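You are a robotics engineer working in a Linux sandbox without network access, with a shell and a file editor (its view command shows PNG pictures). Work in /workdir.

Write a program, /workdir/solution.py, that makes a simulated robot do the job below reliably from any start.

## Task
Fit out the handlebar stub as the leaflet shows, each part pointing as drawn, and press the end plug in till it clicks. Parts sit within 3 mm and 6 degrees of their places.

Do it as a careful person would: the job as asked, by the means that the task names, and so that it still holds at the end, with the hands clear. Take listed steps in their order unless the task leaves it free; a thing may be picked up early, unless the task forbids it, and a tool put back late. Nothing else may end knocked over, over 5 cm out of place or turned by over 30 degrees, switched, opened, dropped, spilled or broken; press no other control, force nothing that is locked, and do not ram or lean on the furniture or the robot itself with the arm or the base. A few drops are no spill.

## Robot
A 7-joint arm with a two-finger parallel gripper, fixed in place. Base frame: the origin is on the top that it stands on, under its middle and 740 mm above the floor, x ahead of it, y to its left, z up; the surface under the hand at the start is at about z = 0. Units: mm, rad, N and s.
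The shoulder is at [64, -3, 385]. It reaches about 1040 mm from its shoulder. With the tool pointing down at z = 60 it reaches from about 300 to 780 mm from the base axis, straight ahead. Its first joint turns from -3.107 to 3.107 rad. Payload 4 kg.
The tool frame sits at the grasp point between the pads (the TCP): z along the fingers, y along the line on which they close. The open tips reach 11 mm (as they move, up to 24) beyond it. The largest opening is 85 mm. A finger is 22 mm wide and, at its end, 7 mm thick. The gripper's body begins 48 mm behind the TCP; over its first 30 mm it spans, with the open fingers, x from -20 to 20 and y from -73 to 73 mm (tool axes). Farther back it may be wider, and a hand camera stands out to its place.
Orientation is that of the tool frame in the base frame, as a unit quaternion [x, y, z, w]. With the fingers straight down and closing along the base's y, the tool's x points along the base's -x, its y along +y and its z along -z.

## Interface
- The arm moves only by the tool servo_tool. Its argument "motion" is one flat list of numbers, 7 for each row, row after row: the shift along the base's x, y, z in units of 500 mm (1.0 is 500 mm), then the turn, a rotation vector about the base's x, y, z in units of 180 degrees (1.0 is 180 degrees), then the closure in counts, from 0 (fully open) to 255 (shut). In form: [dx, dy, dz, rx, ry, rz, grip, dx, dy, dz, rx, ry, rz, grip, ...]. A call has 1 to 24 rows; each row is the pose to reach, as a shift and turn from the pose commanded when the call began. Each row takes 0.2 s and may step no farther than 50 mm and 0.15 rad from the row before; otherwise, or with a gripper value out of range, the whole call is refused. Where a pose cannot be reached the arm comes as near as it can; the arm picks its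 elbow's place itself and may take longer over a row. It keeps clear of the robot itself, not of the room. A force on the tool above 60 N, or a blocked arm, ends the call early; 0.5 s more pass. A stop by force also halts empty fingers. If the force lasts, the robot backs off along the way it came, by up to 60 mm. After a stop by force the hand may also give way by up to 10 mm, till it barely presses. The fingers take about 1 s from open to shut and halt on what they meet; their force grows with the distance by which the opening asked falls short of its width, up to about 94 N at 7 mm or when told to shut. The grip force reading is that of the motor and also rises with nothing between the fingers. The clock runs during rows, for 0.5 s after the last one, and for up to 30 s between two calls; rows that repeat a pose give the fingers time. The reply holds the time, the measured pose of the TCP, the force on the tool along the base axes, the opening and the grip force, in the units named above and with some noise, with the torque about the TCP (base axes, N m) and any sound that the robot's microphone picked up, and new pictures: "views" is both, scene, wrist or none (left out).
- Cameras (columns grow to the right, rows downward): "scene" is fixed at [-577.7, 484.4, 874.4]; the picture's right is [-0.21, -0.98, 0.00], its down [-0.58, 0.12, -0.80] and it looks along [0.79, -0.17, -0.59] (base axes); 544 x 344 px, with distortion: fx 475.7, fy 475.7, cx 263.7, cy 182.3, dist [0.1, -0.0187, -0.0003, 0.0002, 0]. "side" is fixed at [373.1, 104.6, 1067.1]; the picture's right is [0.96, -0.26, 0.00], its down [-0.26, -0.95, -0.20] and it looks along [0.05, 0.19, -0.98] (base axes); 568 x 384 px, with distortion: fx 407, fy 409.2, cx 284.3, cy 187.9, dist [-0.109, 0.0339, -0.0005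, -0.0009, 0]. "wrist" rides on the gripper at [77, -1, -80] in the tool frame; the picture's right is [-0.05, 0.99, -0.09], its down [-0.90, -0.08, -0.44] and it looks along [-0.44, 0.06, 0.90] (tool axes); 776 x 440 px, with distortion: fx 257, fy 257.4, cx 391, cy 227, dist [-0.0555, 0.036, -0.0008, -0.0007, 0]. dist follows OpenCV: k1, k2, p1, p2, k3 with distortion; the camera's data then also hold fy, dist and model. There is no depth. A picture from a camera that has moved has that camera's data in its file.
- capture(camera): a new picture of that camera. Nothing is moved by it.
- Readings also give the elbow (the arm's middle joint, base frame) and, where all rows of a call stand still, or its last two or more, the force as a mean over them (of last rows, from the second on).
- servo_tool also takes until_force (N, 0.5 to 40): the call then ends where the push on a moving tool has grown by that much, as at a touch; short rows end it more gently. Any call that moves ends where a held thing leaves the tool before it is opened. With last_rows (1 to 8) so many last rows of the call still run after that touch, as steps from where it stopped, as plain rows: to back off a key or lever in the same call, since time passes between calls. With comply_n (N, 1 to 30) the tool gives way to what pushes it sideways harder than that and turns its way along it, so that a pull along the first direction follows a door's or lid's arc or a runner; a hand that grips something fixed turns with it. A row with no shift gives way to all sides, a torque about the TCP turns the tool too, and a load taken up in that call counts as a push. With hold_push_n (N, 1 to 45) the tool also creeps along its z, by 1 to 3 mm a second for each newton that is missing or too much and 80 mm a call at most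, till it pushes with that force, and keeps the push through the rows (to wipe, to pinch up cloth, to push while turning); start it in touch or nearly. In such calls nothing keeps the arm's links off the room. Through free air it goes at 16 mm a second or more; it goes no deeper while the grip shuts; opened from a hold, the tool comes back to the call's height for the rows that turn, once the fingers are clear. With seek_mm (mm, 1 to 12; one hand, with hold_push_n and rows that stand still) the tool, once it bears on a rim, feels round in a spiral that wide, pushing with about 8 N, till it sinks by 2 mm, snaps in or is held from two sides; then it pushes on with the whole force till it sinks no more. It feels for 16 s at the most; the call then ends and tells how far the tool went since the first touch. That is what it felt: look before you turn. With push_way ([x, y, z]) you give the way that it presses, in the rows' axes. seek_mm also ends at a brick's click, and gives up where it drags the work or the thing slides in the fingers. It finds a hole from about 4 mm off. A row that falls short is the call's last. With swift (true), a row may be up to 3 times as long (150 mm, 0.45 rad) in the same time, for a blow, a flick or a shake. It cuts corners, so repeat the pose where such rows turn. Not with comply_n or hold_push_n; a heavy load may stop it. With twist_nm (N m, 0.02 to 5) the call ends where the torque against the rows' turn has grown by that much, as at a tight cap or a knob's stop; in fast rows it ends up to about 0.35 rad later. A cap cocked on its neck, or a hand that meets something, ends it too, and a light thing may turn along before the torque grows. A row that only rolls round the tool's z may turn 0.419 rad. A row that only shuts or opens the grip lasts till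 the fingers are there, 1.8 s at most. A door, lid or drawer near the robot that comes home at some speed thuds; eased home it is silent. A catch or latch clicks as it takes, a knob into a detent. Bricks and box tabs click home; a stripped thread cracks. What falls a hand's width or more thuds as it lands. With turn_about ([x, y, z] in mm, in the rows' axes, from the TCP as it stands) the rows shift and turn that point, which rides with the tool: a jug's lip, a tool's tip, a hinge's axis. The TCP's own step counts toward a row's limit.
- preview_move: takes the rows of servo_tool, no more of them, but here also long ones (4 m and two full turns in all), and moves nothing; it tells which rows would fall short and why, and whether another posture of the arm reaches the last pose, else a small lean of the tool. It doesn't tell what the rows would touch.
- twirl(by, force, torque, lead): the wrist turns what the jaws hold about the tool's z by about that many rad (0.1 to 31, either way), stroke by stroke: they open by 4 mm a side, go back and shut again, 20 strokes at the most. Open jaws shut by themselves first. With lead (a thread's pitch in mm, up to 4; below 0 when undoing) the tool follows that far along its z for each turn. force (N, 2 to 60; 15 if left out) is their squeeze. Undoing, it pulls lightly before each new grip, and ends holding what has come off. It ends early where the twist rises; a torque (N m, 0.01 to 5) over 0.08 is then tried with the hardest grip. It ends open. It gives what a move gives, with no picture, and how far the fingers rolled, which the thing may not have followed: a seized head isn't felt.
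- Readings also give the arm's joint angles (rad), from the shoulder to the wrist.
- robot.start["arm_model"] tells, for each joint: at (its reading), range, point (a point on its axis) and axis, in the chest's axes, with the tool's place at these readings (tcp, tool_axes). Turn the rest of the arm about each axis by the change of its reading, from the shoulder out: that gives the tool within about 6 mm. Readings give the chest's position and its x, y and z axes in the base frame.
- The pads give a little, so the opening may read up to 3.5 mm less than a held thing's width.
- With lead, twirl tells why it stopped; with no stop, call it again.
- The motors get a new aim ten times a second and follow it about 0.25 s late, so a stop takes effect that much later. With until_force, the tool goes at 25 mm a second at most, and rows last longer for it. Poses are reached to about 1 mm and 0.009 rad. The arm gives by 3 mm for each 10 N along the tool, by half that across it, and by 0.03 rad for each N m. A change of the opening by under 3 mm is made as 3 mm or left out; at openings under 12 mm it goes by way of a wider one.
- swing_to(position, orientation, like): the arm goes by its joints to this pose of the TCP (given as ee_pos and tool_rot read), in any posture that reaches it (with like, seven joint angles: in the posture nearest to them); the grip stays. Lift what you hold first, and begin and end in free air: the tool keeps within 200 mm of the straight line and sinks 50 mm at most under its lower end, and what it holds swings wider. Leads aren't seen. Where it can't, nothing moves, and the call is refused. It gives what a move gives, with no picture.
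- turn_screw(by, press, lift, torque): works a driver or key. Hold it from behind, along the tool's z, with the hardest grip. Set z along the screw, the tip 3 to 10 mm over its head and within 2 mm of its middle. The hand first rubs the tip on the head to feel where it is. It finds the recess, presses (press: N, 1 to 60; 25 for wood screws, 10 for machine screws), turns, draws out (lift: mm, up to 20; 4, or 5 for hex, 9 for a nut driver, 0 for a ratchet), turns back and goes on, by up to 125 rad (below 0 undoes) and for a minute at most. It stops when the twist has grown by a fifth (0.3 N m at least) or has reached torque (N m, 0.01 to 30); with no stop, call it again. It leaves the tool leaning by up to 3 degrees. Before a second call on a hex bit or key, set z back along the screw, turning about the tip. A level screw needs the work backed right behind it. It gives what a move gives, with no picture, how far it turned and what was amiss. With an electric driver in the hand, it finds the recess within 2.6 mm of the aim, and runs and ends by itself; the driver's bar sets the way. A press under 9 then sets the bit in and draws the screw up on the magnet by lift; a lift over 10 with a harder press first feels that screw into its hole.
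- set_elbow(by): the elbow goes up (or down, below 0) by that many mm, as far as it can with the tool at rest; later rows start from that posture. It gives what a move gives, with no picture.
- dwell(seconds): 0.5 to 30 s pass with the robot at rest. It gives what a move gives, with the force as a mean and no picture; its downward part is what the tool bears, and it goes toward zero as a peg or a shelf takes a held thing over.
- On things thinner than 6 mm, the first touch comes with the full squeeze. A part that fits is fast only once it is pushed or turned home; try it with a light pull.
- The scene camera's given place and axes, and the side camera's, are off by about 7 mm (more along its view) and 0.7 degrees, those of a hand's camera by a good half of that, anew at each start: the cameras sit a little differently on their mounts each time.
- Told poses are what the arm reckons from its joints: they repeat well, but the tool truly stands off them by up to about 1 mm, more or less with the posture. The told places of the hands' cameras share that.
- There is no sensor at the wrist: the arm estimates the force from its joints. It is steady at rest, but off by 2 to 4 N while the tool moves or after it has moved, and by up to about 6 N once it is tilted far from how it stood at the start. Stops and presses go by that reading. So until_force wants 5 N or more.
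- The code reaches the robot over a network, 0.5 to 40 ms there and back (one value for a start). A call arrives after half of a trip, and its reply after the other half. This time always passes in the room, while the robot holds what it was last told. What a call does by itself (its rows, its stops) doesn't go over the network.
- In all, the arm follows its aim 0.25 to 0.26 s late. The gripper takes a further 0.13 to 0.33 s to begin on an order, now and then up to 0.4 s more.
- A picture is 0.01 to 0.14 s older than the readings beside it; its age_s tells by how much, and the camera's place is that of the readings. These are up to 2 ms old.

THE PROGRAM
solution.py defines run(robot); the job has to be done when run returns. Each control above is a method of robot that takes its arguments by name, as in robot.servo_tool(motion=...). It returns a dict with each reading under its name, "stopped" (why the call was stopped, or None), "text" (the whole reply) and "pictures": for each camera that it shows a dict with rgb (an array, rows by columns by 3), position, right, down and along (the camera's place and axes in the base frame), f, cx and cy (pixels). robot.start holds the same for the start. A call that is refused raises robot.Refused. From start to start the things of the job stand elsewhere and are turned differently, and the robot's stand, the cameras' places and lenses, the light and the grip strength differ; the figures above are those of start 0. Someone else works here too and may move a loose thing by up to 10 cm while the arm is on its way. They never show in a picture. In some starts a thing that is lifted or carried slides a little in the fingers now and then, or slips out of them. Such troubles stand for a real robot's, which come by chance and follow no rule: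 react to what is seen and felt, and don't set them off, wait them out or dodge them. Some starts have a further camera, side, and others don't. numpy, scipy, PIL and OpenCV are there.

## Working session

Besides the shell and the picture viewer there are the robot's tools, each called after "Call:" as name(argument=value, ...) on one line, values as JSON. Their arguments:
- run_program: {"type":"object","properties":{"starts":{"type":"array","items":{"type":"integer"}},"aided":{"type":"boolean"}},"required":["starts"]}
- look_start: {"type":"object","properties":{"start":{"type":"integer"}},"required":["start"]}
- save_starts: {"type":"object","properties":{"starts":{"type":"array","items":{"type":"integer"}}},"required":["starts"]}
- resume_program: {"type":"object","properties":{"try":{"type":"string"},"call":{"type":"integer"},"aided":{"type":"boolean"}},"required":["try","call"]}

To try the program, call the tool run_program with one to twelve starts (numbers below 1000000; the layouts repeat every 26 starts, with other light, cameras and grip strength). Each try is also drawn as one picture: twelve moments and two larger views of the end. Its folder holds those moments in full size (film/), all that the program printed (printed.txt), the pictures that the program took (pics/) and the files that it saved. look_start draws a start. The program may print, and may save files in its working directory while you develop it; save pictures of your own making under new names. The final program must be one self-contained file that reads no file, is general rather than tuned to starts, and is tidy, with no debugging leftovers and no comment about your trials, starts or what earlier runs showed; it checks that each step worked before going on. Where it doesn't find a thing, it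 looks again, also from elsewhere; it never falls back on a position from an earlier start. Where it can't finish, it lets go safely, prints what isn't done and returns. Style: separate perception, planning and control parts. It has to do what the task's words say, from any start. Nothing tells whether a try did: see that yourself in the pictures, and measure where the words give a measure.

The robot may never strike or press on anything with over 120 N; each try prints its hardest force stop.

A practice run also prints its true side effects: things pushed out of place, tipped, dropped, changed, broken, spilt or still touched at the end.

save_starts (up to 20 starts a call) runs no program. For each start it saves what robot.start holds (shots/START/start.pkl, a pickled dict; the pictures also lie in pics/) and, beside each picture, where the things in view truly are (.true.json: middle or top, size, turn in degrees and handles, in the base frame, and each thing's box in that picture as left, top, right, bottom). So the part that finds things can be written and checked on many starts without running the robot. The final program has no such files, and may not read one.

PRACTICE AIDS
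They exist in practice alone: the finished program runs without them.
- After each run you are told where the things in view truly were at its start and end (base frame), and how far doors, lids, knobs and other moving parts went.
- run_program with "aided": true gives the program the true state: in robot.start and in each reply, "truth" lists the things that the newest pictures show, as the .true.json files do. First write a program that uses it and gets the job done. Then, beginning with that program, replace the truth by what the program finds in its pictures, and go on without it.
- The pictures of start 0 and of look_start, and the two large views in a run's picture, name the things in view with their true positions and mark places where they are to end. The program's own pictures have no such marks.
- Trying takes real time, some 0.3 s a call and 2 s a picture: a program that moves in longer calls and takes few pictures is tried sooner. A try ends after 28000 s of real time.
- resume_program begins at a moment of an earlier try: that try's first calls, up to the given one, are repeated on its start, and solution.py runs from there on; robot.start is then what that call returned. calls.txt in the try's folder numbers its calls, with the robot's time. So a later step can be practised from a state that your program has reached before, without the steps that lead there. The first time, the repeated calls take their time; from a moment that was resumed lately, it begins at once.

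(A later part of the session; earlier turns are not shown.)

```bash
cd /workdir; cat src/b_models.py src/h_plan.py
```

```text
# =============================================================================
# Models of the parts, the stub and the hand
# =============================================================================

BORE = 11.45
TUBE_RADIUS = 11.1
TUBE_TOP = 206.5
COLLAR_TOP = 22.0

# Logarithms of red over green and blue over green against white paper, and of the
# brightness against the top: the usual values, then their spreads.
COLOURS = {
    "teal": ((-0.15, 0.0, -0.3), (0.07, 0.08, 0.35)),
    "steel": ((0.02, 0.0, 0.0), (0.07, 0.1, 0.6)),
    "grey": ((-0.01, 0.02, -0.27), (0.05, 0.08, 0.3)),
    "white": ((-0.01, -0.01, 0.35), (0.05, 0.07, 0.25)),
    "black": ((0.06, -0.04, -1.3), (0.12, 0.18, 0.45)),
    "yellow": ((0.13, -0.85, 0.12), (0.1, 0.3, 0.3)),
    "brass": ((0.26, -0.75, -0.3), (0.13, 0.3, 0.45)),
    "orange": ((0.52, -0.6, -0.1), (0.18, 0.35, 0.4)),
    "blue": ((-0.25, 0.68, -0.2), (0.25, 0.26, 0.5)),
}


def sleeve(colour, radius, height):
    """A bored round body, as its chamfered edges show it."""
    return Rod(colour, (0, 0, 0.4), (0, 0, height - 0.4), radius, BORE)


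def mark(height, *corners):
    return [(x, y, height) for x, y in corners]


STUB = Shape(
    Box("teal", (-44.8, 44.8), (-34.8, 34.8), (0.3, 7.5)),
    Rod("teal", (0, 0, 7.5), (0, 0, COLLAR_TOP - 0.5), 17),
    Rod("steel", (0, 0, COLLAR_TOP), (0, 0, 186), TUBE_RADIUS, rims=(0,)),
    Rod("steel", (0, 0, 185), (0, 0, TUBE_TOP), TUBE_RADIUS, 8.9, rims=(1,)),
    marks=[mark(8, (21.6, -5.1), (31, -5.1), (31, -12.3), (44.5, 0), (31, 12.3),
                (31, 5.1), (21.6, 5.1))])
TUBE_END = Shape(Rod("steel", (0, 0, 170), (0, 0, TUBE_TOP), TUBE_RADIUS, 8.9, rims=(1,)))


@dataclass(frozen=True)
class Pinch:
    """A place for the pads on an upright part. Their lowest corner goes a depth below
    the centre. Yaws are the sides on which the hand's camera may be, and lean is the
    best lean toward that side (degrees). Spots tell where on the pads the centre may
    lie, from -1 at one edge to 1 at the other."""

    centre: tuple
    width: float
    depth: float
    yaws: tuple = tuple(range(0, 360, 15))
    lean: float = 0
    cost: float = 0.0
    spots: tuple = (0,)


def awkward_pinch(width, height):
    """On the bored body from any side, if only with the edges of the pads."""
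    return Pinch((0, 0, height / 2), width, height / 2 - 1.5, tuple(range(0, 360, 10)),
                 cost=2.5, spots=(0, -0.8, 0.8))


@dataclass(frozen=True, eq=False)
class Kind:
    """A kind of part. Its frame has z along the bore and, once it is fitted as the
    leaflet draws it, x along the arrow on the stub's foot. A round one is the same at
    any turn about z, a reversible one when turned over about x. Handles are further
    pinches, only good for turning it on the tube. Fallen lists the directions that may
    point up when it lies on another face. Spans are the centres, directions and widths
    of the pinches that then suit it best. The tolerance is the angle (degrees) by which
    it may point wrong, its middle within 3 mm. Slides are the heights over its seat at
    which it may be let go, with their costs. Lead is how far it has to be on the tube
    to stay there, and push the force that this may take."""

    name: str
    height: float
    shape: Shape
    pinches: tuple
    fallen: tuple
    handles: tuple = ()
    spans: tuple = ()
    round: bool = False
    reversible: bool = False
    soft: bool = False
    tolerance: float = 6
    slides: tuple = ((0, 0), (5, 0.6), (12, 1.2), (25, 2))
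    lead: float = 3.5
    push: float = 9

    def tilt(self, up):
        """How far from upright it is with this direction up."""
        return np.arccos(np.clip(abs(up[2]) if self.reversible else up[2], -1, 1))

    def stands(self, pose):
        return self.tilt(pose.R[2]) < 4 * DEG

    def reversal(self, scale):
        return Pose(turn(X * np.pi), self.height * scale * Z)


BLADE = [(50.1, 0, 14.5), (45.2, 0, 35.4), (46.1, 0, 60.1), (53.1, 0, 90.6), (60.1, 0, 102.6)]

SHIFTER = Kind(
    "gear shifter", 14,
    Shape(sleeve("grey", 15.6, 14),
          Box("grey", (-48.6, -14.6), (-15.1, 15.1), (0.8, 13.5)),
          Box("yellow", (-71.4, -48.6), (-11.7, -5.2), (2.9, 13.1)),
          marks=[mark(14, (-44.4, -6.1), (-22, -6.1), (-22, 6.1), (-44.4, 6.1))]),
    pinches=(Pinch((-34, 0, 7), 31, 5.5, (180,)), Pinch((-30, 0, 7), 31, 5.5, (0,)),
             Pinch((0, 0, 7), 31.2, 5.5, (-15, 0, 15), cost=0.5), awkward_pinch(31.2, 14),
             Pinch((-42, 0, 7), 31, 5.5, (180,), cost=0.8, spots=(0, -0.6, 0.6)),
             Pinch((-16.5, 0, 7), 64.4, 5.5, (90, 270), cost=1.5, spots=(-0.7, 0.7))),
    handles=(Pinch((-66, -8.5, 8), 6.5, 4, (180,), cost=5),),
    fallen=(-Z, Y, -Y))
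LEVER = Kind(
    "brake lever", 16,
    Shape(sleeve("steel", 15.7, 16),
          Box("steel", (-22.7, -15), (-5.6, 5.6), (2.4, 13.4)),
          Box("steel", (15, 58), (-6.4, 6.4), (0.8, 15.2)),
          *[Rod("black", a, b, 5, rims=()) for a, b in zip(BLADE[:3], BLADE[1:4])],
          Rod("black", BLADE[3], BLADE[4], 5, rims=(1,))),
    pinches=(Pinch((53, 0, 90), 10, 12, (180,), lean=-10),
             Pinch((53, 0, 90), 10, 12, (0,), cost=0.8), awkward_pinch(31.4, 16)),
    handles=(Pinch((52, 0, 86), 17, 6, (90, 270), lean=45, cost=1, spots=(0, -0.6)),),
    fallen=((-0.16, 1, 0), (-0.16, -1, 0), (-1, 0, 0.07)))
BELL = Kind(
    "bell", 12,
    Shape(sleeve("black", 15, 12),
          Box("black", (-5.8, 5.8), (-22.1, -14), (0.6, 4)),
          Box("black", (-5.8, 5.8), (-22.1, -19), (4, 25.4)),
          Rod("brass", (0, -22.1, 21.4), (0, -27.8, 21.4), 17.6, rims=(0,)),
          Dome("brass", (0, -27.3, 21.4), (0, -40.8, 21.4), 17.6)),
    pinches=(Pinch((0, 0, 6), 30, 4.5, (75, 105, 45, 135)),
             Pinch((0, 0, 6), 30, 4.5, (90, 60, 120), cost=0.2),
             Pinch((0, -25, 21.4), 35.2, 10, (90, 270), cost=0.8), awkward_pinch(30, 12)),
    handles=(Pinch((0, -26, 21.4), 35, 10, (270, 255, 285), cost=1.2, spots=(-0.5,)),
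             Pinch((0, -26, 21.4), 35, 10, (240, 300), cost=2, spots=(-0.8,))),
    fallen=(Y, (0, 0.41, 0.91), (0, -0.59, -0.81), (1, -0.1, 0.1), (-1, -0.1, 0.1),
            (0.92, 0.15, 0.37), (-0.92, 0.15, 0.37)),
    spans=(((0, -12.9, 15.5), Y, 56),))
RING = Kind(
    "lock ring", 10, Shape(sleeve("orange", 16, 10)),
    pinches=(Pinch((0, 0, 5), 32, 3.5),), fallen=(X,), round=True, reversible=True,
    slides=((0, 0), (15, 0.4), (30, 0.75), (45, 1.1)))
GRIP = Kind(
    "rubber grip", 96, Shape(sleeve("black", 15.5, 96)),
    pinches=(Pinch((0, 0, 82), 31, 13),), fallen=(X,), round=True, reversible=True, soft=True,
    slides=((0, 0), (5, 0.1), (15, 0.4), (30, 1), (44, 1.1), (48, 1.4)))
BAR_END = Kind(
    "bar end", 24,
    Shape(sleeve("blue", 16.5, 24),
          Box("blue", (-23, -15.5), (-5.7, 5.7), (6.2, 17.8)),
          Rod("blue", (13, 0, 12), (114.1, 0, 12), 11.1, rims=(1,))),
    pinches=(Pinch((0, 0, 12), 33, 9, (165, 195)),
             Pinch((0, 0, 12), 33, 9, (-15, 15), cost=0.3),
             Pinch((40, 0, 12), 22.2, 9, (0, 180), cost=0.6),
             Pinch((80, 0, 12), 22.2, 9, (0, 180), cost=3.5), awkward_pinch(33, 24)),
    fallen=((-0.05, 1, 0),), spans=(((0, 13.5, 12), Z, 24), ((0, -13.5, 12), Z, 24)),
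    reversible=True, tolerance=3.7)
PLUG = Kind(
    "end plug", 9,
    Shape(Rod("white", (0, 0, 0.3), (0, 0, 7.8), 14),
          Rod("white", (0, 0, -14), (0, 0, 0.3), 8.3, rims=(0,))),
    pinches=(Pinch((0, 0, 4), 28, 5),), fallen=(-Z, (0.93, 0, 0.37), X), round=True,
    slides=((4, 0),), lead=5, push=18)

LEAFLET_ORDER = (SHIFTER, LEVER, BELL, RING, GRIP, RING, BAR_END, PLUG)

MAST = np.array([-70, 115])
ROBOT_STAND = Body(Shape(Box("black", (-130, 135), (-145, 230), (0, 115)),
                         Rod("black", (*MAST, 100), (*MAST, 700), 90),
                         Rod("white", (60, 0, 100), (60, 0, 440), 75)), Pose())

OPENINGS, COUNTS = (0, 13.1, 31.9, 52.1, 69.5, 85.2), (255, 215, 160, 100, 50, 0)
PAD_WIDTH, PAD_LENGTH, PAD_THICKNESS = 22, 37.5, 7
PAD_MIDDLE = Pose(p=14 * Z)
OPEN_PAD_EDGES = np.vstack([
    line_samples(*np.multiply(line, (1, side, 1)), pitch) for side in (-1, 1) for *line, pitch in [
        ((-11, 42.6, -22), (-11, 42.6, 6), 1), ((-6, 42.6, 11), (6, 42.6, 11), 1),
        ((9.6, 44, 9.6), (9.6, 48.5, 9.6), 0.3), ((11, 44, -26.5), (11, 49, -26.5), 0.5),
        ((9, 42.6, -26.5), (-9, 42.6, -26.5), 2)]])


def finger_reach(opening):
    """How far the finger tips stand beyond the TCP: they swing on links."""
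    return 24 - 57.15 + np.sqrt(57.15 ** 2 - (opening / 2 - 6.2) ** 2)


def link(a, b, width, thickness):
    """A bar of a finger's linkage between two (y, z) places of the tool frame."""
    a, b = np.array([0, *a]), np.array([0, *b])
    slant = turn(X * np.arctan2(a[1] - b[1], b[2] - a[2]))
    return Box("black", (-width / 2, width / 2), (-thickness / 2, thickness / 2),
               (-4, np.linalg.norm(b - a) + 4), Pose(slant, a))


def finger_solids(opening):
    tip, y = finger_reach(opening), opening / 2
    knee = np.interp(opening, (13, 85), (56, 63)), np.interp(opening, (13, 85), (-63, -84))
    solids = []
    for side in (-1, 1):
        solids += [
            Box("black", (-11, 11), (side * y, side * (y + PAD_THICKNESS)), (tip - PAD_LENGTH, tip)),
            Box("black", (-7.5, 7.5), (side * (y + 6), side * (y + 13)), (tip - 42, tip - 4.5)),
            link((side * (y + 7.5), tip - 45), (side * (y + 24), tip - 48), 27, 13),
            link((side * (y + 7), tip - 45), (side * 12.7, -76), 37, 12),
            link((side * (y + 25), tip - 48), (side * knee[0], knee[1]), 39, 12),
            link((side * 30, -84), (side * knee[0], knee[1]), 20, 20)]
    return solids


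PALM = (Box("black", (-16, 16), (-24, 24), (-70, -48)),
        Box("black", (-18, 18), (-42, 42), (-100, -66)),
        Rod("black", (0, 0, -97), (0, 0, -250), 39))


def hand_in_sight(tool, opening):
    """What the hand's camera sees of the hand."""
    return Body(Shape(*finger_solids(opening), *PALM), tool)


class Hand:
    """The gripper with its camera, whose pose is given, in the tool frame."""

    def __init__(self, camera):
        self.wrist = Shape(*PALM,
                           Rod("white", (0, 0, -245), (0, 0, -350), 52),
                           Box("black", (-55, -33), (-18, 18), (-116, -79)),
                           Box("white", (30, 77), (-47, 47), (-162, -136)),
                           Box("black", (-13, 13), (-13, 13), (-27, -1), camera),
                           Rod("black", (35, 0, -117), camera((0, 0, -18)), 7))

    @lru_cache(64)
    def pieces(self, opening):
        """Pads, links and wrist, each with the distance that it keeps from things."""
        fingers = finger_solids(opening)
        pads = fingers[0], fingers[len(fingers) // 2]
        return ((Shape(*pads), 1), (Shape(*[s for s in fingers if s not in pads]), 3),
                (self.wrist, 6))


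# =============================================================================
# Planning
# =============================================================================

def tool_turn(yaw, lean=0.0):
    """The tool pointing down with its camera toward yaw; a lean lowers the camera."""
    return turn(Z * yaw) @ turn(Y * lean) @ np.diag([1.0, -1.0, -1.0])


class Kinematics:
    """The arm's postures with the elbow up."""

    def __init__(self, start):
        model = start["arm_model"]
        chest = Pose(np.transpose(start["chest axes"]), start["chest position"])
        self.known = np.array(model["at"])
        self.limits = np.array(model["range"])
        self.pivots, self.axes = chest(model["point"]), unit(model["axis"]) @ chest.R.T
        self.tool = chest @ Pose(Rotation.from_matrix(model["tool_axes"]).as_matrix().T, model["tcp"])
        self.stretched, pivots, axes = self.forward(np.zeros(7))
        self.senses = np.sign(axes[:, 1] + axes[:, 2])
        self.shoulder = np.append(pivots[0, :2], pivots[1, 2])
        self.sideways = pivots[5, 1] - pivots[0, 1]
        self.upper, self.fore, self.hand = np.diff([*pivots[1::2, 2], self.stretched.p[2]])
        self.spans = (abs(self.upper + self.fore * np.exp(1j * (self.limits[3, 1] - 0.04))),
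                      self.upper + self.fore - 11)

    def forward(self, joints):
        """The tool's pose, and each joint's pivot and axis."""
        moved, pivots, axes = Pose(), [], []
        for pivot, axis, angle in zip(self.pivots, self.axes, joints - self.known):
            pivots.append(moved(pivot))
            axes.append(moved.R @ axis)
            moved = moved @ Pose().turned(turn(axis * angle), pivot)
        return moved @ self.tool, np.array(pivots), np.array(axes)

    def wrist(self, tool):
        """The wrist's place from the shoulder."""
        return tool((0, 0, -self.hand)) - self.shoulder

    def reaches(self, tool):
        wrist = self.wrist(tool)
        return np.hypot(*wrist[:2]) > 150 and self.spans[0] < np.linalg.norm(wrist) < self.spans[1]

    def drawn_in(self, tool):
        """The tool's pose, drawn toward the robot as far as it takes to reach it."""
        wrist = self.wrist(tool)
        excess = np.hypot(*wrist[:2]) - np.sqrt((self.spans[1] - 1) ** 2 - wrist[2] ** 2)
        return tool.shifted(-max(excess, 0) * heading(bearing(wrist)))

    def posture(self, tool, near=None):
        """Joint angles for a pose in reach, continuing those of a pose nearby."""
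        wrist = self.wrist(tool)
        radius = np.hypot(*wrist[:2])
        out = np.sqrt(radius ** 2 - self.sideways ** 2)
        waist = bearing(wrist) - np.arcsin(self.sideways / radius)
        elbow = np.arccos(np.clip((out ** 2 + wrist[2] ** 2 - self.upper ** 2 - self.fore ** 2)
                                  / (2 * self.upper * self.fore), -1, 1))
        lift = np.arctan2(out, wrist[2]) - np.arctan2(
            self.fore * np.sin(elbow), self.upper + self.fore * np.cos(elbow))
        rest = (turn(Z * waist) @ turn(Y * (lift + elbow))).T @ tool.R @ self.stretched.R.T
        joints = self.senses * [waist, lift, 0, elbow, np.arctan2(rest[1, 2], rest[0, 2]),
                                angle_between(rest[:, 2], Z), np.arctan2(rest[2, 1], -rest[2, 0])]
        near = np.zeros(7) if near is None else near
        if abs(wrap(joints[4] - near[4])) > np.pi / 2 + abs(joints[5]):
            joints[4:] = joints[4] + np.pi, -joints[5], joints[6] + np.pi
        return near + wrap(joints - near)

    def postures(self, poses, joints=None):
        """Joint angles for poses that follow one another."""
        return np.array([joints := self.posture(pose, joints) for pose in poses])

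    def line(self, joints, start, end):
        """Poses of the tool on a straight line, rolling the way that the joints allow."""
        first, last, poses = self.posture(start, joints), self.posture(end), []
        for share in np.linspace(0, 1, 2 + int(start.distance(end, 0) / 15 + np.abs(last - first).max() * 10)):
            between, rolled = start.toward(end, share), self.forward(first + share * (last - first))[0].R
< truncated lines 324-639 >
...any() + 0.2 * (spare < 18), [])
                    found = cheapest([found, self.checked(option, part, on_stub)])
                    if found and found.cost < option.cost + 0.2 and not found.blockers:
                        break
                if found:
                    return found
        return None

    def checked(self, access, part, on_stub):
        """The access with the cost of tight places and of loose parts in its way, or None."""
        poses, opening, body = access.poses, access.opening, access.body
        if (not self.over_relief(poses, opening)
                or not access.grasp.in_bore and self.clearance(poses, opening, body) < 0):
            return None
        tightest, blockers = 20, []
        for fixed in [self.scene.stub, *[p.body for p in self.scene.stack if p is not part], ROBOT_STAND]:
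            room = self.clearance(poses, opening, fixed, None if on_stub else body)
            if room < (0 if on_stub else 2):
                return None
            tightest = tightest if on_stub else min(tightest, room)
        for other in self.scene.loose:
            if other is not part:
                room = self.clearance(poses, opening, other.body, body)
                if room < 2.5 or (on_stub and body.distance(other.body.skin).min() < 3):
                    blockers.append(other)
                else:
                    tightest = min(tightest, room)
        clearing = len(blockers) * (self.clearing_cost if on_stub else self.BLOCKED)
        return replace(access, blockers=blockers, cost=access.cost + max(0, 10 - tightest) / 15 + clearing)

    def low_route(self, part, grasp, joints, source, goal):
        """Poses that carry a part from one way to another no higher than the things round
        it call for, or None. The arm would drop its elbow rather than roll its forearm far."""
        kinematics, relief, held = self.kinematics, self.scene.relief, part.body.at(grasp.tool.inverse())
        heights = np.maximum(self.heights, self.scene.level)
        for body in self.scene.bodies(part) + [ROBOT_STAND]:
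            np.maximum.at(heights, relief.index(body.skin), body.skin[:, 2])
        heights = ndimage.maximum_filter(heights, 5) + HEADROOM
        skin = np.vstack([held.skin] + [shape.skin(10) for shape, _ in self.hand.pieces(round(grasp.width))])
        line = kinematics.line(joints, *(way.at_height(way.poses[0].p[2] + 50) for way in (source, goal)))
        places = np.array([pose.p for pose in line])
        lifts = [max(0, (heights[relief.index(points)] - points[:, 2]).max()) for points in (p(skin) for p in line)]
        needs = np.minimum(places[:, 2] + lifts, max(source.poses[-1].p[2], goal.poses[-1].p[2]))
        levels = [needs[np.hypot(*(places - place).T[:2]) < 70].max() for place in places]
        route = [kinematics.drawn_in(pose.shifted((min(max(levels[:i + 1]), max(levels[i:])) - pose.p[2]) * Z))
                 for i, pose in enumerate(line)]
        if not all(kinematics.reaches(a) and np.hypot(*(a.p - b.p)[:2]) < 25 for a, b in zip(route, line)):
            return None
        postures = kinematics.postures(route, joints)
        return route if np.ptp(postures[:, 4]) < 2.1 and self.arm_strain(postures) <= 1 else None

    def picking(self, part, grasp):
        """The best way to a loose part, the grasp's own cost included."""
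        body = part.body
        poses = [body.pose] + [body.pose @ part.kind.reversal(body.scale)] * part.kind.reversible
        way = cheapest(self.access(part, body.at(pose), grasp) for pose in poses
                       if (pose.R @ grasp.tool.R)[2, 2] < -0.4)
        return way and replace(way, cost=way.cost + grasp.cost)

    def mounting(self, part, grasp, yaws=None):
        """The best way to bring a part down the stub. Where the hand has no room, the
        part slides the last bit."""
        seat, best = self.scene.seat(part), None
        for slide, cost in part.kind.slides:
            for yaw in yaws or (ALL_YAWS if part.kind.round else [0]):
                if best is None or best.cost > cost + 0.25:
                    body = seat.at(seat.pose @ Pose(turn(Z * yaw), slide * Z))
                    found = self.access(part, body, grasp, on_stub=True)
                    best = cheapest([best, found and replace(found, cost=found.cost + cost)])
        return best

    def mountings(self, part):
        """The ways to mount a part in its better grasps, the best first. A soft one is held
        outward if its bore is narrower than a finger, else by its wall and outward in turn."""
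        ways, found, kind = {}, [], part.kind
        outward = 2 * BORE * self.scale < PAD_WIDTH or part.attempts % 2 == 1
        for grasp in bore_grasps(kind, self.scale, outward) if kind.soft else grasps_of(kind, self.scale):
            if all(grasp.cost < way.grasp.cost + way.cost + 0.5 for way in found):
                if grasp.family not in ways:
                    ways[grasp.family] = self.mounting(part, grasp)
                if ways[grasp.family]:
                    found.append(ways[grasp.family].in_grasp(grasp))
        return sorted(found, key=lambda way: way.grasp.cost + way.cost)

    def release(self, part, grasp):
        return best_release(part.kind, self.scale, grasp, self.hand)

    def righting_grasps(self, part, body):
        """The grasps of a fallen part, first those in which it can best be stood up.
        Spots at which that has been tried before come later."""
        def cost(grasp):
            tries = sum(np.linalg.norm(grasp.spot - other.spot) < 15 for other in part.tried)
            return grasp.cost + self.release(part, grasp).cost + tries

        return sorted((replace(grasp, cost=cost(grasp)) for grasp in fallen_grasps(part.kind, body)),
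                      key=lambda grasp: grasp.cost)

    def handiness(self, part):
        """How free, how easy to reach and how far from the top's edges each place on it is;
        0 where there is no room."""
        scene, relief = self.scene, self.scene.relief
        free = np.isinf(self.heights)
        for body in scene.bodies(part) + [*map(scene.seat, scene.parts), ROBOT_STAND, *self.reserved]:
            free[relief.index(body.skin)] = False
        radius = np.linalg.norm((relief.places - self.kinematics.shoulder)[..., :2], axis=2)
        room, inland = relief.depth_in(free & relief.nearby), relief.depth_in(relief.top)
        return (200 + np.minimum(room, 110) + inland / 4 - np.abs(radius - 510) / 4) * (room > 35)

    def roomy_places(self, part):
        """Places on the top for a part, the handiest first, and one near where it is."""
        places, score = self.scene.relief.places, self.handiness(part)
        peaks = (score == ndimage.maximum_filter(score, 11)) & (score > 0)
        near = (score - np.linalg.norm(places - part.body.middle, axis=2)).argmax()
        found = [*places[peaks][np.argsort(-score[peaks])[:5]], places.reshape(-1, 3)[near]]
        return [(x, y, self.scene.level) for x, y, _ in found]

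    def sites(self, part, lying):
        """Level frames on the top for a part that will lie so, each with the cost of
        taking it from there as the next move needs, the best first."""
        body, wanted, found = part.body.at(lying), {}, []
        upright = part.kind.stands(lying)
        for grasp in ([way.grasp for way in self.mountings(part)] if upright
                      else self.righting_grasps(part, body)):
            wanted.setdefault(grasp.family, grasp)
        for rank, place in enumerate(self.roomy_places(part)):
            frames = [Pose(turn(Z * yaw), place) for yaw in ALL_YAWS[::2]]
            ways = [cheapest(self.access(part, body.at(frame @ lying), grasp)
                             for grasp in list(wanted.values())[:3]) for frame in frames]
            ways = [cheapest(ways)] * len(ways) if part.kind.round and upright else ways
            found += [((way.cost if way else self.BLOCKED) + rank / 10, frame)
                      for way, frame in zip(ways, frames)]
        return sorted(found, key=lambda option: option[0])

    def track_is_free(self, part, picking, end):
        """Whether a part that was taken so can go just over the top to the tool's end pose."""
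        kinematics, relief, start = self.kinematics, self.scene.relief, picking.poses[0]
        joints, width = kinematics.posture(start, kinematics.posture(picking.poses[-1])), picking.grasp.width
        for i, share in enumerate(np.linspace(0, 1, 2 + int(start.distance(end, 100) / 15))[1:]):
            tool = start.toward(end, share)
            body, joints = part.body.at(tool @ picking.grasp.tool.inverse()), kinematics.posture(tool, joints)
            if (not kinematics.reaches(tool) or kinematics.strain(joints) > 0.7
                    or not self.over_relief([tool], width)
                    or i > 1 and np.isfinite(self.heights[relief.index(body.skin)]).any()
                    or any(self.clearance([tool, tool], width, other, body) < min(2 * i, 5)
                           for other in self.scene.bodies(part) + [ROBOT_STAND])):
                return False
        return True

    def carrying_cost(self, part, picking, placing):
        """Grows with the height from which a part could fall between two ways."""
        joints = self.kinematics.posture(picking.poses[0], self.kinematics.posture(picking.poses[-1]))
        route = self.low_route(part, picking.grasp, joints, picking, placing) or placing.poses
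        return max(0, max(pose.p[2] for pose in route) - placing.poses[0].p[2] - 100) / 300

    def setting_down(self, part, grasp, picking=None, drawn=False):
        """The best way to put a held part on the top, or None. A part that is drawn from
        where it was picked needs a free track."""
        release, best = self.release(part, grasp), None
        key = (part, *release.lying.R.round(1).ravel())
        if key not in self.known_sites:
            self.known_sites[key] = self.sites(part, release.lying)
        for cost, frame in self.known_sites[key]:
            body = part.body.at(frame @ release.held)
            if cost < (best.cost if best else 2 if drawn else np.inf) and body.distance_moved(part.body) > 25:
                way = self.access(part, body, grasp, aslant=not part.kind.stands(release.held))
                if way and not way.blockers and (not drawn or self.track_is_free(part, picking, way.poses[0])):
                    cost += self.carrying_cost(part, picking, way) if picking and not drawn else 0
                    best = cheapest([best, replace(way, cost=way.cost + cost)])
        return best

    def shifting(self, part, waiting=()):
        """A move that brings a part to a better place or stands it up, or first shifts
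        one that is in its way."""
        pickings = []
        for grasp in (grasps_of(part.kind, self.scale) if part.upright
                      else self.righting_grasps(part, part.body)):
            if sum(way.cost < grasp.cost + 0.2 for way in pickings) < 6:
                way = self.picking(part, grasp)
                if way and not set(way.blockers) & set(waiting):
                    pickings.append(way)
        pickings.sort(key=lambda way: way.cost)
        free, best = [way for way in pickings if not way.blockers][:8], None
        for purpose in [Purpose.DRAG] * bool(part.upright) + [Purpose.SHIFT]:
            moves = (Move(purpose, part, way, self.setting_down(part, way.grasp, way, purpose is Purpose.DRAG))
                     for way in free)
            best = best or cheapest(move for move in moves if move.placing)
        for blocker in dict.fromkeys(p for way in pickings for p in way.blockers):
            best = best or self.shifting(blocker, (*waiting, part))
        return best or self.dragging(part)

    def dragging(self, part):
        """A move that draws a part out of a spot where it can't be taken, or None."""
        body = part.body
        shifts = np.array([0 * Z] + [far * heading(yaw) for far in (60, 120) for yaw in ALL_YAWS[::2]])
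        scores = self.handiness(part)[self.scene.relief.index(body.middle + shifts)]
        shifts = [shifts[i] for i in np.argsort(-scores) if scores[i] > scores[0] + 10]
        for picking in (self.access(part, body, grasp) for grasp in rough_grasps(body) if shifts):
            for shift in shifts if picking and not picking.blockers else ():
                placing = self.access(part, body.at(body.pose.shifted(shift)), picking.grasp)
                if placing and not placing.blockers and self.track_is_free(part, picking, placing.poses[0]):
                    return Move(Purpose.DRAG, part, picking, placing)
        return None

    def straightening(self, part):
        """A move that turns a fitted part toward its seat and brings it down, or None.
        One that is down already is best taken far from the tube."""
        scene, down = self.scene, self.scene.is_down(part)
        yaw = scene.yaw_on_stub(part.body)
        yaw -= 0 if part.kind.round else np.clip(yaw, -40 * DEG, 40 * DEG)
        turned = part.body.at(scene.seat(part).pose @ Pose(turn(Z * yaw)))
        for grasp in sorted(grasps_of(part.kind, self.scale, bool(down)),
                            key=lambda grasp: grasp.cost - down * np.hypot(*grasp.spot[:2]) / 10):
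            picking = self.access(part, part.body, grasp, on_stub=True, aslant=down)
            if picking and all(self.clearance([picking.poses[0]] * 2, grasp.width, other.body) > -1
                               for other in scene.stack if other is not part):
                placing = (self.access(part, turned, grasp, on_stub=True, aslant=True) if down
                           else self.mounting(part, grasp, [yaw]))
                if placing and not picking.blockers + placing.blockers:
                    return Move(Purpose.STRAIGHTEN, part, picking, placing)
        return None

    def next_move(self, parts):
        """The move that brings one of these like parts nearer to being fitted, or None."""
        placings, best = self.mountings(parts[0]), None
        if not placings:
            return None
        if placings[0].blockers:
            self.reserved = [Body(self.hand.wrist, placings[0].poses[0])]
        for move in filter(None, map(self.shifting, placings[0].blockers + self.scene.overhung_by(parts[0]))):
            return move
        for placing in placings:
            for part in parts:
                promising = not best or placing.grasp.cost + placing.cost < best.cost
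                if part.upright and promising and not placing.blockers:
                    picking = self.picking(part, placing.grasp)
                    if picking and not picking.blockers:
                        best = cheapest([best, Move(Purpose.MOUNT, part, picking, placing)])
        for part in parts:
            best = best or self.shifting(part)
        return best
```

```bash
cd /workdir; sed -n 76,400p src/h_plan.py
```

```text
        """Poses of the tool on a straight line, rolling the way that the joints allow."""
        first, last, poses = self.posture(start, joints), self.posture(end), []
        for share in np.linspace(0, 1, 2 + int(start.distance(end, 0) / 15 + np.abs(last - first).max() * 10)):
            between, rolled = start.toward(end, share), self.forward(first + share * (last - first))[0].R
            along = unit(start.R[:, 2] + share * (end.R[:, 2] - start.R[:, 2]))
            poses.append(Pose(turn_onto(rolled[:, 2], along) @ rolled, between.p))
        return poses

    def legs(self, joints, tool):
        """Poses and postures that lead from the joints to the tool's pose without sinking."""
        start = self.forward(joints)[0]
        low, high = (self.limits + (0.02, -0.02)).T
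        end, legs = np.clip(self.posture(tool), low, high), []
        for share in np.linspace(0, 1, 2 + int(np.abs(end - joints).max()))[1:-1]:
            posture = joints + share * (end - joints)
            pose = self.forward(posture)[0]
            tilt = angle_between(pose.R[2], start.R[2] + share * (tool.R[2] - start.R[2]))
            height = start.toward(tool, share).p[2] + 80 * tilt
            raised = self.posture(self.drawn_in(pose.shifted((height - pose.p[2]) * Z)), posture)
            raised[5] = min(raised[5], high[5] - 0.15)
            legs.append((self.forward(raised)[0], posture))
        return legs + [(tool, end)]

    def strain(self, joints):
        """Grows from 0 as joints come near their ends and the upper arm near the robot's
        mast; over 1 the other joints can't make up for it."""
        upper_arm = np.linspace(self.shoulder, self.forward(joints)[1][3], 20)[:, :2]
        crowding = max(0, 140 - np.linalg.norm(upper_arm - MAST, axis=1).min()) / 60
        joints = joints.copy()
        if abs(joints[5]) < 0.25:
            joints[4], joints[6] = 0, joints[4] + joints[6]
        room = np.minimum(joints - self.limits[:, 0], self.limits[:, 1] - joints)
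        return crowding + max(0, 0.7 - 2 * room[[4, 6]].min(), 1.2 - 6 * room[[0, 1, 5]].min())


# Looks at a place: the camera's side (degrees from the far one), how far out and how high.
FIRST_LOOKS = ((150, 100, 400), (90, 60, 400))
SURVEY = ((150, 160, 345), (120, 15, 300), (90, 160, 345), (30, 160, 345), (0, 15, 300),
          (-30, 160, 345), (-90, 160, 345), (-120, 15, 300), (-150, 160, 345))
SEARCH = ((135, 70, 330), (45, 70, 330), (-45, 70, 330), (-135, 70, 330))
INSPECTION = ((150, 80, 305), (30, 80, 305), (-90, 80, 305))
STRAIGHT_DOWN = ((90, 0, 305), (-90, 0, 305), (0, 0, 305))


def viewpoints(kinematics, place, looks):
    """The tool's poses for those of the looks that the arm can take."""
    poses = []
    for side, out, height in looks:
        yaw = bearing(place - kinematics.shoulder) + side * DEG
        tool = Pose(tool_turn(yaw, -out / 16 * DEG), place + out * heading(yaw) + height * Z)
        poses.append(kinematics.drawn_in(tool))
    return [p for p in poses if kinematics.reaches(p) and kinematics.strain(kinematics.posture(p)) < 1]


LEANS = range(-55, 46, 5)


@dataclass(frozen=True, eq=False)
class Grasp:
    """The tool's pose in a part's frame. Grasps of one family mount a part alike. Some
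    have a finger in the part's bore; outward ones have both there, and hold by opening."""

    tool: Pose
    width: float
    cost: float = 0.0
    family: tuple = ()
    in_bore: bool = False
    outward: bool = False

    @property
    def spot(self):
        return self.tool(PAD_MIDDLE.p)


def pinching_pose(centre, width, depth, yaw, lean, spot=0):
    """The tool's pose with the centre at a spot of the pads' breadth at its height."""
    side, slope = (1 if lean >= 0 else -1), max(np.tan(abs(lean)), 1e-6)
    far = max(-depth / slope, depth * slope - PAD_WIDTH / np.cos(lean))
    corner = centre - depth * Z - side * np.interp(spot, (-1, 1), (far, depth * slope)) * heading(yaw)
    rotation = tool_turn(yaw, lean)
    return Pose(rotation, corner - rotation @ (side * PAD_WIDTH / 2, 0, finger_reach(width)))


@lru_cache(16)
def grasps_of(kind, scale, turning=False):
    """All grasps of an upright part, the best first."""
    found = [Grasp(pinching_pose(np.multiply(p.centre, scale), p.width * scale,
                                 (p.depth + 1.5) * scale - 1.5, yaw * DEG, lean * DEG, spot),
                   p.width * scale, p.cost + abs(lean - p.lean) / (50 if lean > 0 else 35) + abs(spot),
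                   (p, lean, 0 if kind.round else yaw, spot))
             for p in kind.pinches + kind.handles * turning
             for yaw in p.yaws for lean in LEANS for spot in p.spots]
    return sorted(found, key=lambda grasp: grasp.cost)


@lru_cache(16)
def bore_grasps(kind, scale, outward):
    """The grasps that keep an upright sleeve round, the best first: by its wall, with the
    corner of one pad in its bore, or outward, with the corners of both."""
    chord, found = 8.5 if outward else 14 * scale, []
    inner, outer = np.sqrt((BORE * scale) ** 2 - chord ** 2 / 4), kind.shape.solids[0].radius * scale
    width, radius, sides = ((2 * (inner - PAD_THICKNESS), 0, (0,)) if outward
                            else (outer - inner, (inner + outer) / 2, (-90, 90)))
    for lean, side, yaw in lattice((45, 35, 25, -25, -35, -45), sides, ALL_YAWS).reshape(-1, 3):
        centre = kind.height * scale * Z + radius * heading(yaw + side * DEG)
        tool = pinching_pose(centre, width, chord * np.sin(2 * abs(lean) * DEG) / 2, yaw, lean * DEG)
        found.append(Grasp(tool, width, (45 - abs(lean)) / 40 + 1.5 * (lean < 0), (lean, side), True, outward))
    return sorted(found, key=lambda grasp: grasp.cost)


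def fallen_grasps(kind, body):
    """All grasps of a part that lies on another face."""
    up, floor, found = body.pose.R[2], body.bottom, []
    waists = [waist for solid in kind.shape.solids for waist in solid.waists(up)]
    for i, (centre, across, width) in enumerate([*waists, *kind.spans]):
        if abs(across @ up) < 0.3 and 8 < width < 60:
            cost = np.linalg.norm(centre - kind.shape.middle) / 40 if i < len(waists) else -1
            cost += 2 * (abs(across @ up) > 0.15)
            centre, width = body.point(centre), width * body.scale
            for side, lean, spot in lattice((-90, 90), LEANS, (0, -0.5, 0.5)).reshape(-1, 3):
                tool = body.pose.inverse() @ pinching_pose(
                    centre, width, min(centre[2] - floor - 0.8, max(8, width / 4)),
                    bearing(body.pose.R @ across) + side * DEG, lean * DEG, spot)
                if kind.reversible and tool.R[2, 2] > 0:
                    tool = kind.reversal(body.scale) @ tool
                found.append(Grasp(tool, width, cost + abs(lean) / 100 + abs(spot), (*centre, side, spot)))
    return found


def rough_grasps(body):
    """Grasps from all sides that are good enough to draw a body over the top, the best first."""
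    floor, found = body.bottom, []
    for centre in [body.point(solid.ball[0]) for solid in body.shape.solids if solid.ball[1] > 12]:
        for spot, lean, yaw in lattice((0, -0.7, 0.7), LEANS[::2], ALL_YAWS).reshape(-1, 3):
            tool = pinching_pose(centre, 30, min(centre[2] - floor - 0.8, 8), yaw, lean * DEG, spot)
            x, y, z = tool.local(body.skin).T
            between = y[(np.abs(x) < PAD_WIDTH / 2 + 1) & (z < finger_reach(30) + 1)]
            width = np.ptp(between) if len(between) else 0
            if 8 < width < 65:
                tool = tool @ Pose(p=(between.min() + width / 2) * Y)
                found.append(Grasp(body.pose.inverse() @ tool, width,
                                   max(0, width - 33) / 8 + abs(lean) / 60 + 2 * abs(spot)))
    return sorted(found, key=lambda grasp: grasp.cost)


@dataclass(frozen=True)
class Release:
    """How a part is let go over the origin of a level top, and how it then comes to lie."""

    held: Pose
    lying: Pose
    cost: float


def best_release(kind, scale, grasp, hand):
    """The release that leaves a part most nearly upright after the shortest fall."""
    shape, away, best = kind.shape, -grasp.tool.R[:, 2], None
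    middle, axis = shape.middle * scale, unit(np.cross(away, Z))
    pieces = [(middle - grasp.tool(piece.corners), distance) for spare in (0, 9)
              for piece, distance in hand.pieces(round(grasp.width + spare))]
    for tilt in np.arange(0, angle_between(away, Z) + DEG, 5 * DEG):
        held = turn(axis * tilt)
        height = max(shape.standing_height(held[2]) * scale + 0.3,
                     *[(arms @ held[2]).max() + distance for arms, distance in pieces])
        fall = height - shape.standing_height(held[2]) * scale
        if best is None or best.cost > 0.3 + fall / 4:
            rest = max((shape.settled(*turn(axis * (tilt + doubt))[2].round(2)) for doubt in (0, 10 * DEG)),
                       key=kind.tilt) if tilt else Z
            rest = Z if rest[2] > 0.99 else rest
            low = shape.standing_height(rest) * scale + 0.3
            best = cheapest([best, Release(
                Pose(held, height * Z) @ Pose(p=-middle),
                Pose(turn_onto(held @ rest, Z) @ held, low * Z) @ Pose(p=-middle),
                0.3 * (tilt > 0) + fall / 4 + (height - low) / 12 + 4 * kind.tilt(rest))])
    return best


@dataclass(eq=False)
class Access:
    """A way for the hand to a body: poses from the grasp up to where the arm may swing."""

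    body: Body
    grasp: Grasp
    opening: float
    poses: list
    cost: float
    blockers: list

    @property
    def free_opening(self):
        """The opening at which the fingers are free of the body."""
        return 0 if self.grasp.outward else self.opening

    def at_height(self, height):
        x, y, z = np.transpose([pose.p for pose in self.poses])
        return Pose(self.poses[0].R, (np.interp(height, z, x), np.interp(height, z, y), height))

    def stretch(self, start, end):
        """The poses on the way from one height of the tool to another."""
        passed = [pose for pose in self.poses if (pose.p[2] - start) * (pose.p[2] - end) < 0]
        return passed[::-1 if end < start else 1] + [self.at_height(end)]

    def in_grasp(self, grasp):
        return replace(self, grasp=grasp, body=self.body.at(self.poses[0] @ grasp.tool.inverse()))

    def ending_at(self, tool):
        return replace(self, poses=[tool.shifted(pose.p - self.poses[0].p) for pose in self.poses])

    def passing(self, tool):
        return self.ending_at(tool.shifted(self.poses[0].p - self.at_height(tool.p[2]).p))


Purpose = Enum("Purpose", "MOUNT SHIFT DRAG STRAIGHTEN")


@dataclass
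class Move:
    """Which part to take next, how to take it and how to put it on the stub or the top."""

    purpose: Purpose
    part: Part
    picking: Access
    placing: Access

    @property
    def cost(self):
        return self.picking.cost + self.placing.cost


def cheapest(options):
    return min(filter(None, options), key=lambda option: option.cost, default=None)


HEADROOM = 22


class Planner:
    """Chooses grasps and ways for the hand in the scene as it stands. A tight planner
    keeps no margin from the things that aren't modelled, and would rather mount a part
    in an awkward grasp than clear another out of the way."""

    BLOCKED = 4.0

    def __init__(self, scene, hand, kinematics, shunned=(), tight=False):
        self.scene, self.hand, self.kinematics, self.shunned = scene, hand, kinematics, shunned
        margin = ndimage.minimum_filter if tight else ndimage.maximum_filter
        self.heights = margin(scene.relief.heights(scene.bodies()), 3)
        self.scale, self.swing_level = scene.stub.scale, scene.tube_top[2] + 70
        self.clearing_cost, self.reserved, self.known_sites = self.BLOCKED if tight else 1.8, [], {}

    def way_up(self, tool, body, straight, aside):
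        """Poses from the tool's up to the swing level, or None if some are out of reach."""
        poses = [tool] + ([tool.shifted(aside + 50 * Z)] if aside.any() else [])
        rise = self.swing_level - min(body.bottom, tool.p[2] - 22)
        high = tool.shifted(aside + rise * Z)
        if not self.kinematics.reaches(high):
            poses.append(tool.shifted(aside + straight * Z))
        poses.append(self.kinematics.drawn_in(high))
        return poses if all(map(self.kinematics.reaches, poses)) else None

    def arm_strain(self, postures):
        """The most strain in the postures; over 1 if the forearm nears the stub."""
        strain = 0
        for joints in postures:
            forearm = Rod("white", *self.kinematics.forward(joints)[1][[3, 5]], 75)
            strain = max(strain, self.kinematics.strain(joints),
                         2 * (forearm.distance(self.scene.tube_top) < 0))
        return strain

    def over_relief(self, poses, opening):
        """Whether the hand stays above the top and what isn't modelled on it."""
        for shape, distance in self.hand.pieces(round(opening)):
            if poses[0](shape.corners)[:, 2].min() < self.scene.level + distance - 0.5:
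                return False
            for pose in poses:
                points = pose(shape.skin(10))
                if (points[:, 2] < self.heights[self.scene.relief.index(points)]).any():
                    return False
        return True

    def clearance(self, poses, opening, body, carried=None):
        """The spare room between a body and the hand, with what it carries, on its way."""
        shifts = np.vstack([np.linspace(a.p, b.p, 2 + int(np.linalg.norm(b.p - a.p) / 7))
                            for a, b in zip(poses, poses[1:])]) - poses[0].p
        pieces = [(Body(shape, poses[0]), d) for shape, d in self.hand.pieces(round(opening))]
        room = 20.0
        for piece, distance in pieces + ([(carried, None)] if carried else []):
            corners = piece.corners
            low, high = corners.min(0) + shifts.min(0) - 25, corners.max(0) + shifts.max(0) + 25
            points = body.skin[np.all((body.skin > low) & (body.skin < high), 1)]
            if len(points):
                if piece is carried:
                    distance = min(0, piece.shape.gap(piece.own(points)) - 4)
                passing = shifts[shifts[:, 2] <= points[:, 2].max() - low[2]]
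                swept = piece.own((points - passing[:, None]).reshape(-1, 3))
                room = min(room, piece.shape.gap(swept) * piece.scale - distance)
        return room

    def access(self, part, body, grasp, on_stub=False, aslant=False):
        """The best way to a part's body in a grasp, or None. A leaning hand comes from
        above if it can or is to go along the tube, else along its fingers; aslant, it
        prefers that."""
        tool = body.pose @ grasp.tool
        if not self.kinematics.reaches(tool) or any(tool.distance(p, 100) < 40 for p in self.shunned):
            return None
        straight = self.scene.tube_top[2] + 30 - body.bottom if on_stub else 60
        asides = [0 * Z]
        if tool.R[2, 2] > -0.97 and (aslant or not on_stub):
            asides.append(-50 * heading(bearing(tool.R[:, 2])))
        for aside in asides[::-1] if aslant else asides:
            poses = self.way_up(tool, body, straight, aside)
            if not poses:
                continue
            strain = self.arm_strain(self.kinematics.postures(
                Pose(tool.R, p) for p in np.linspace(poses[-1].p, tool.p, 4)))
            if strain <= 1 and (grasp.in_bore or self.clearance([tool, tool], grasp.width + 4, body) > -0.5):
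                found = None
                for spare in (9,) if on_stub or grasp.in_bore else (18, 9):
                    option = Access(body, grasp, grasp.width + spare, poses,
                                    strain + 0.3 * aside.any() + 0.2 * (spare < 18), [])
                    found = cheapest([found, self.checked(option, part, on_stub)])
                    if found and found.cost < option.cost + 0.2 and not found.blockers:
                        break
                if found:
                    return found
```

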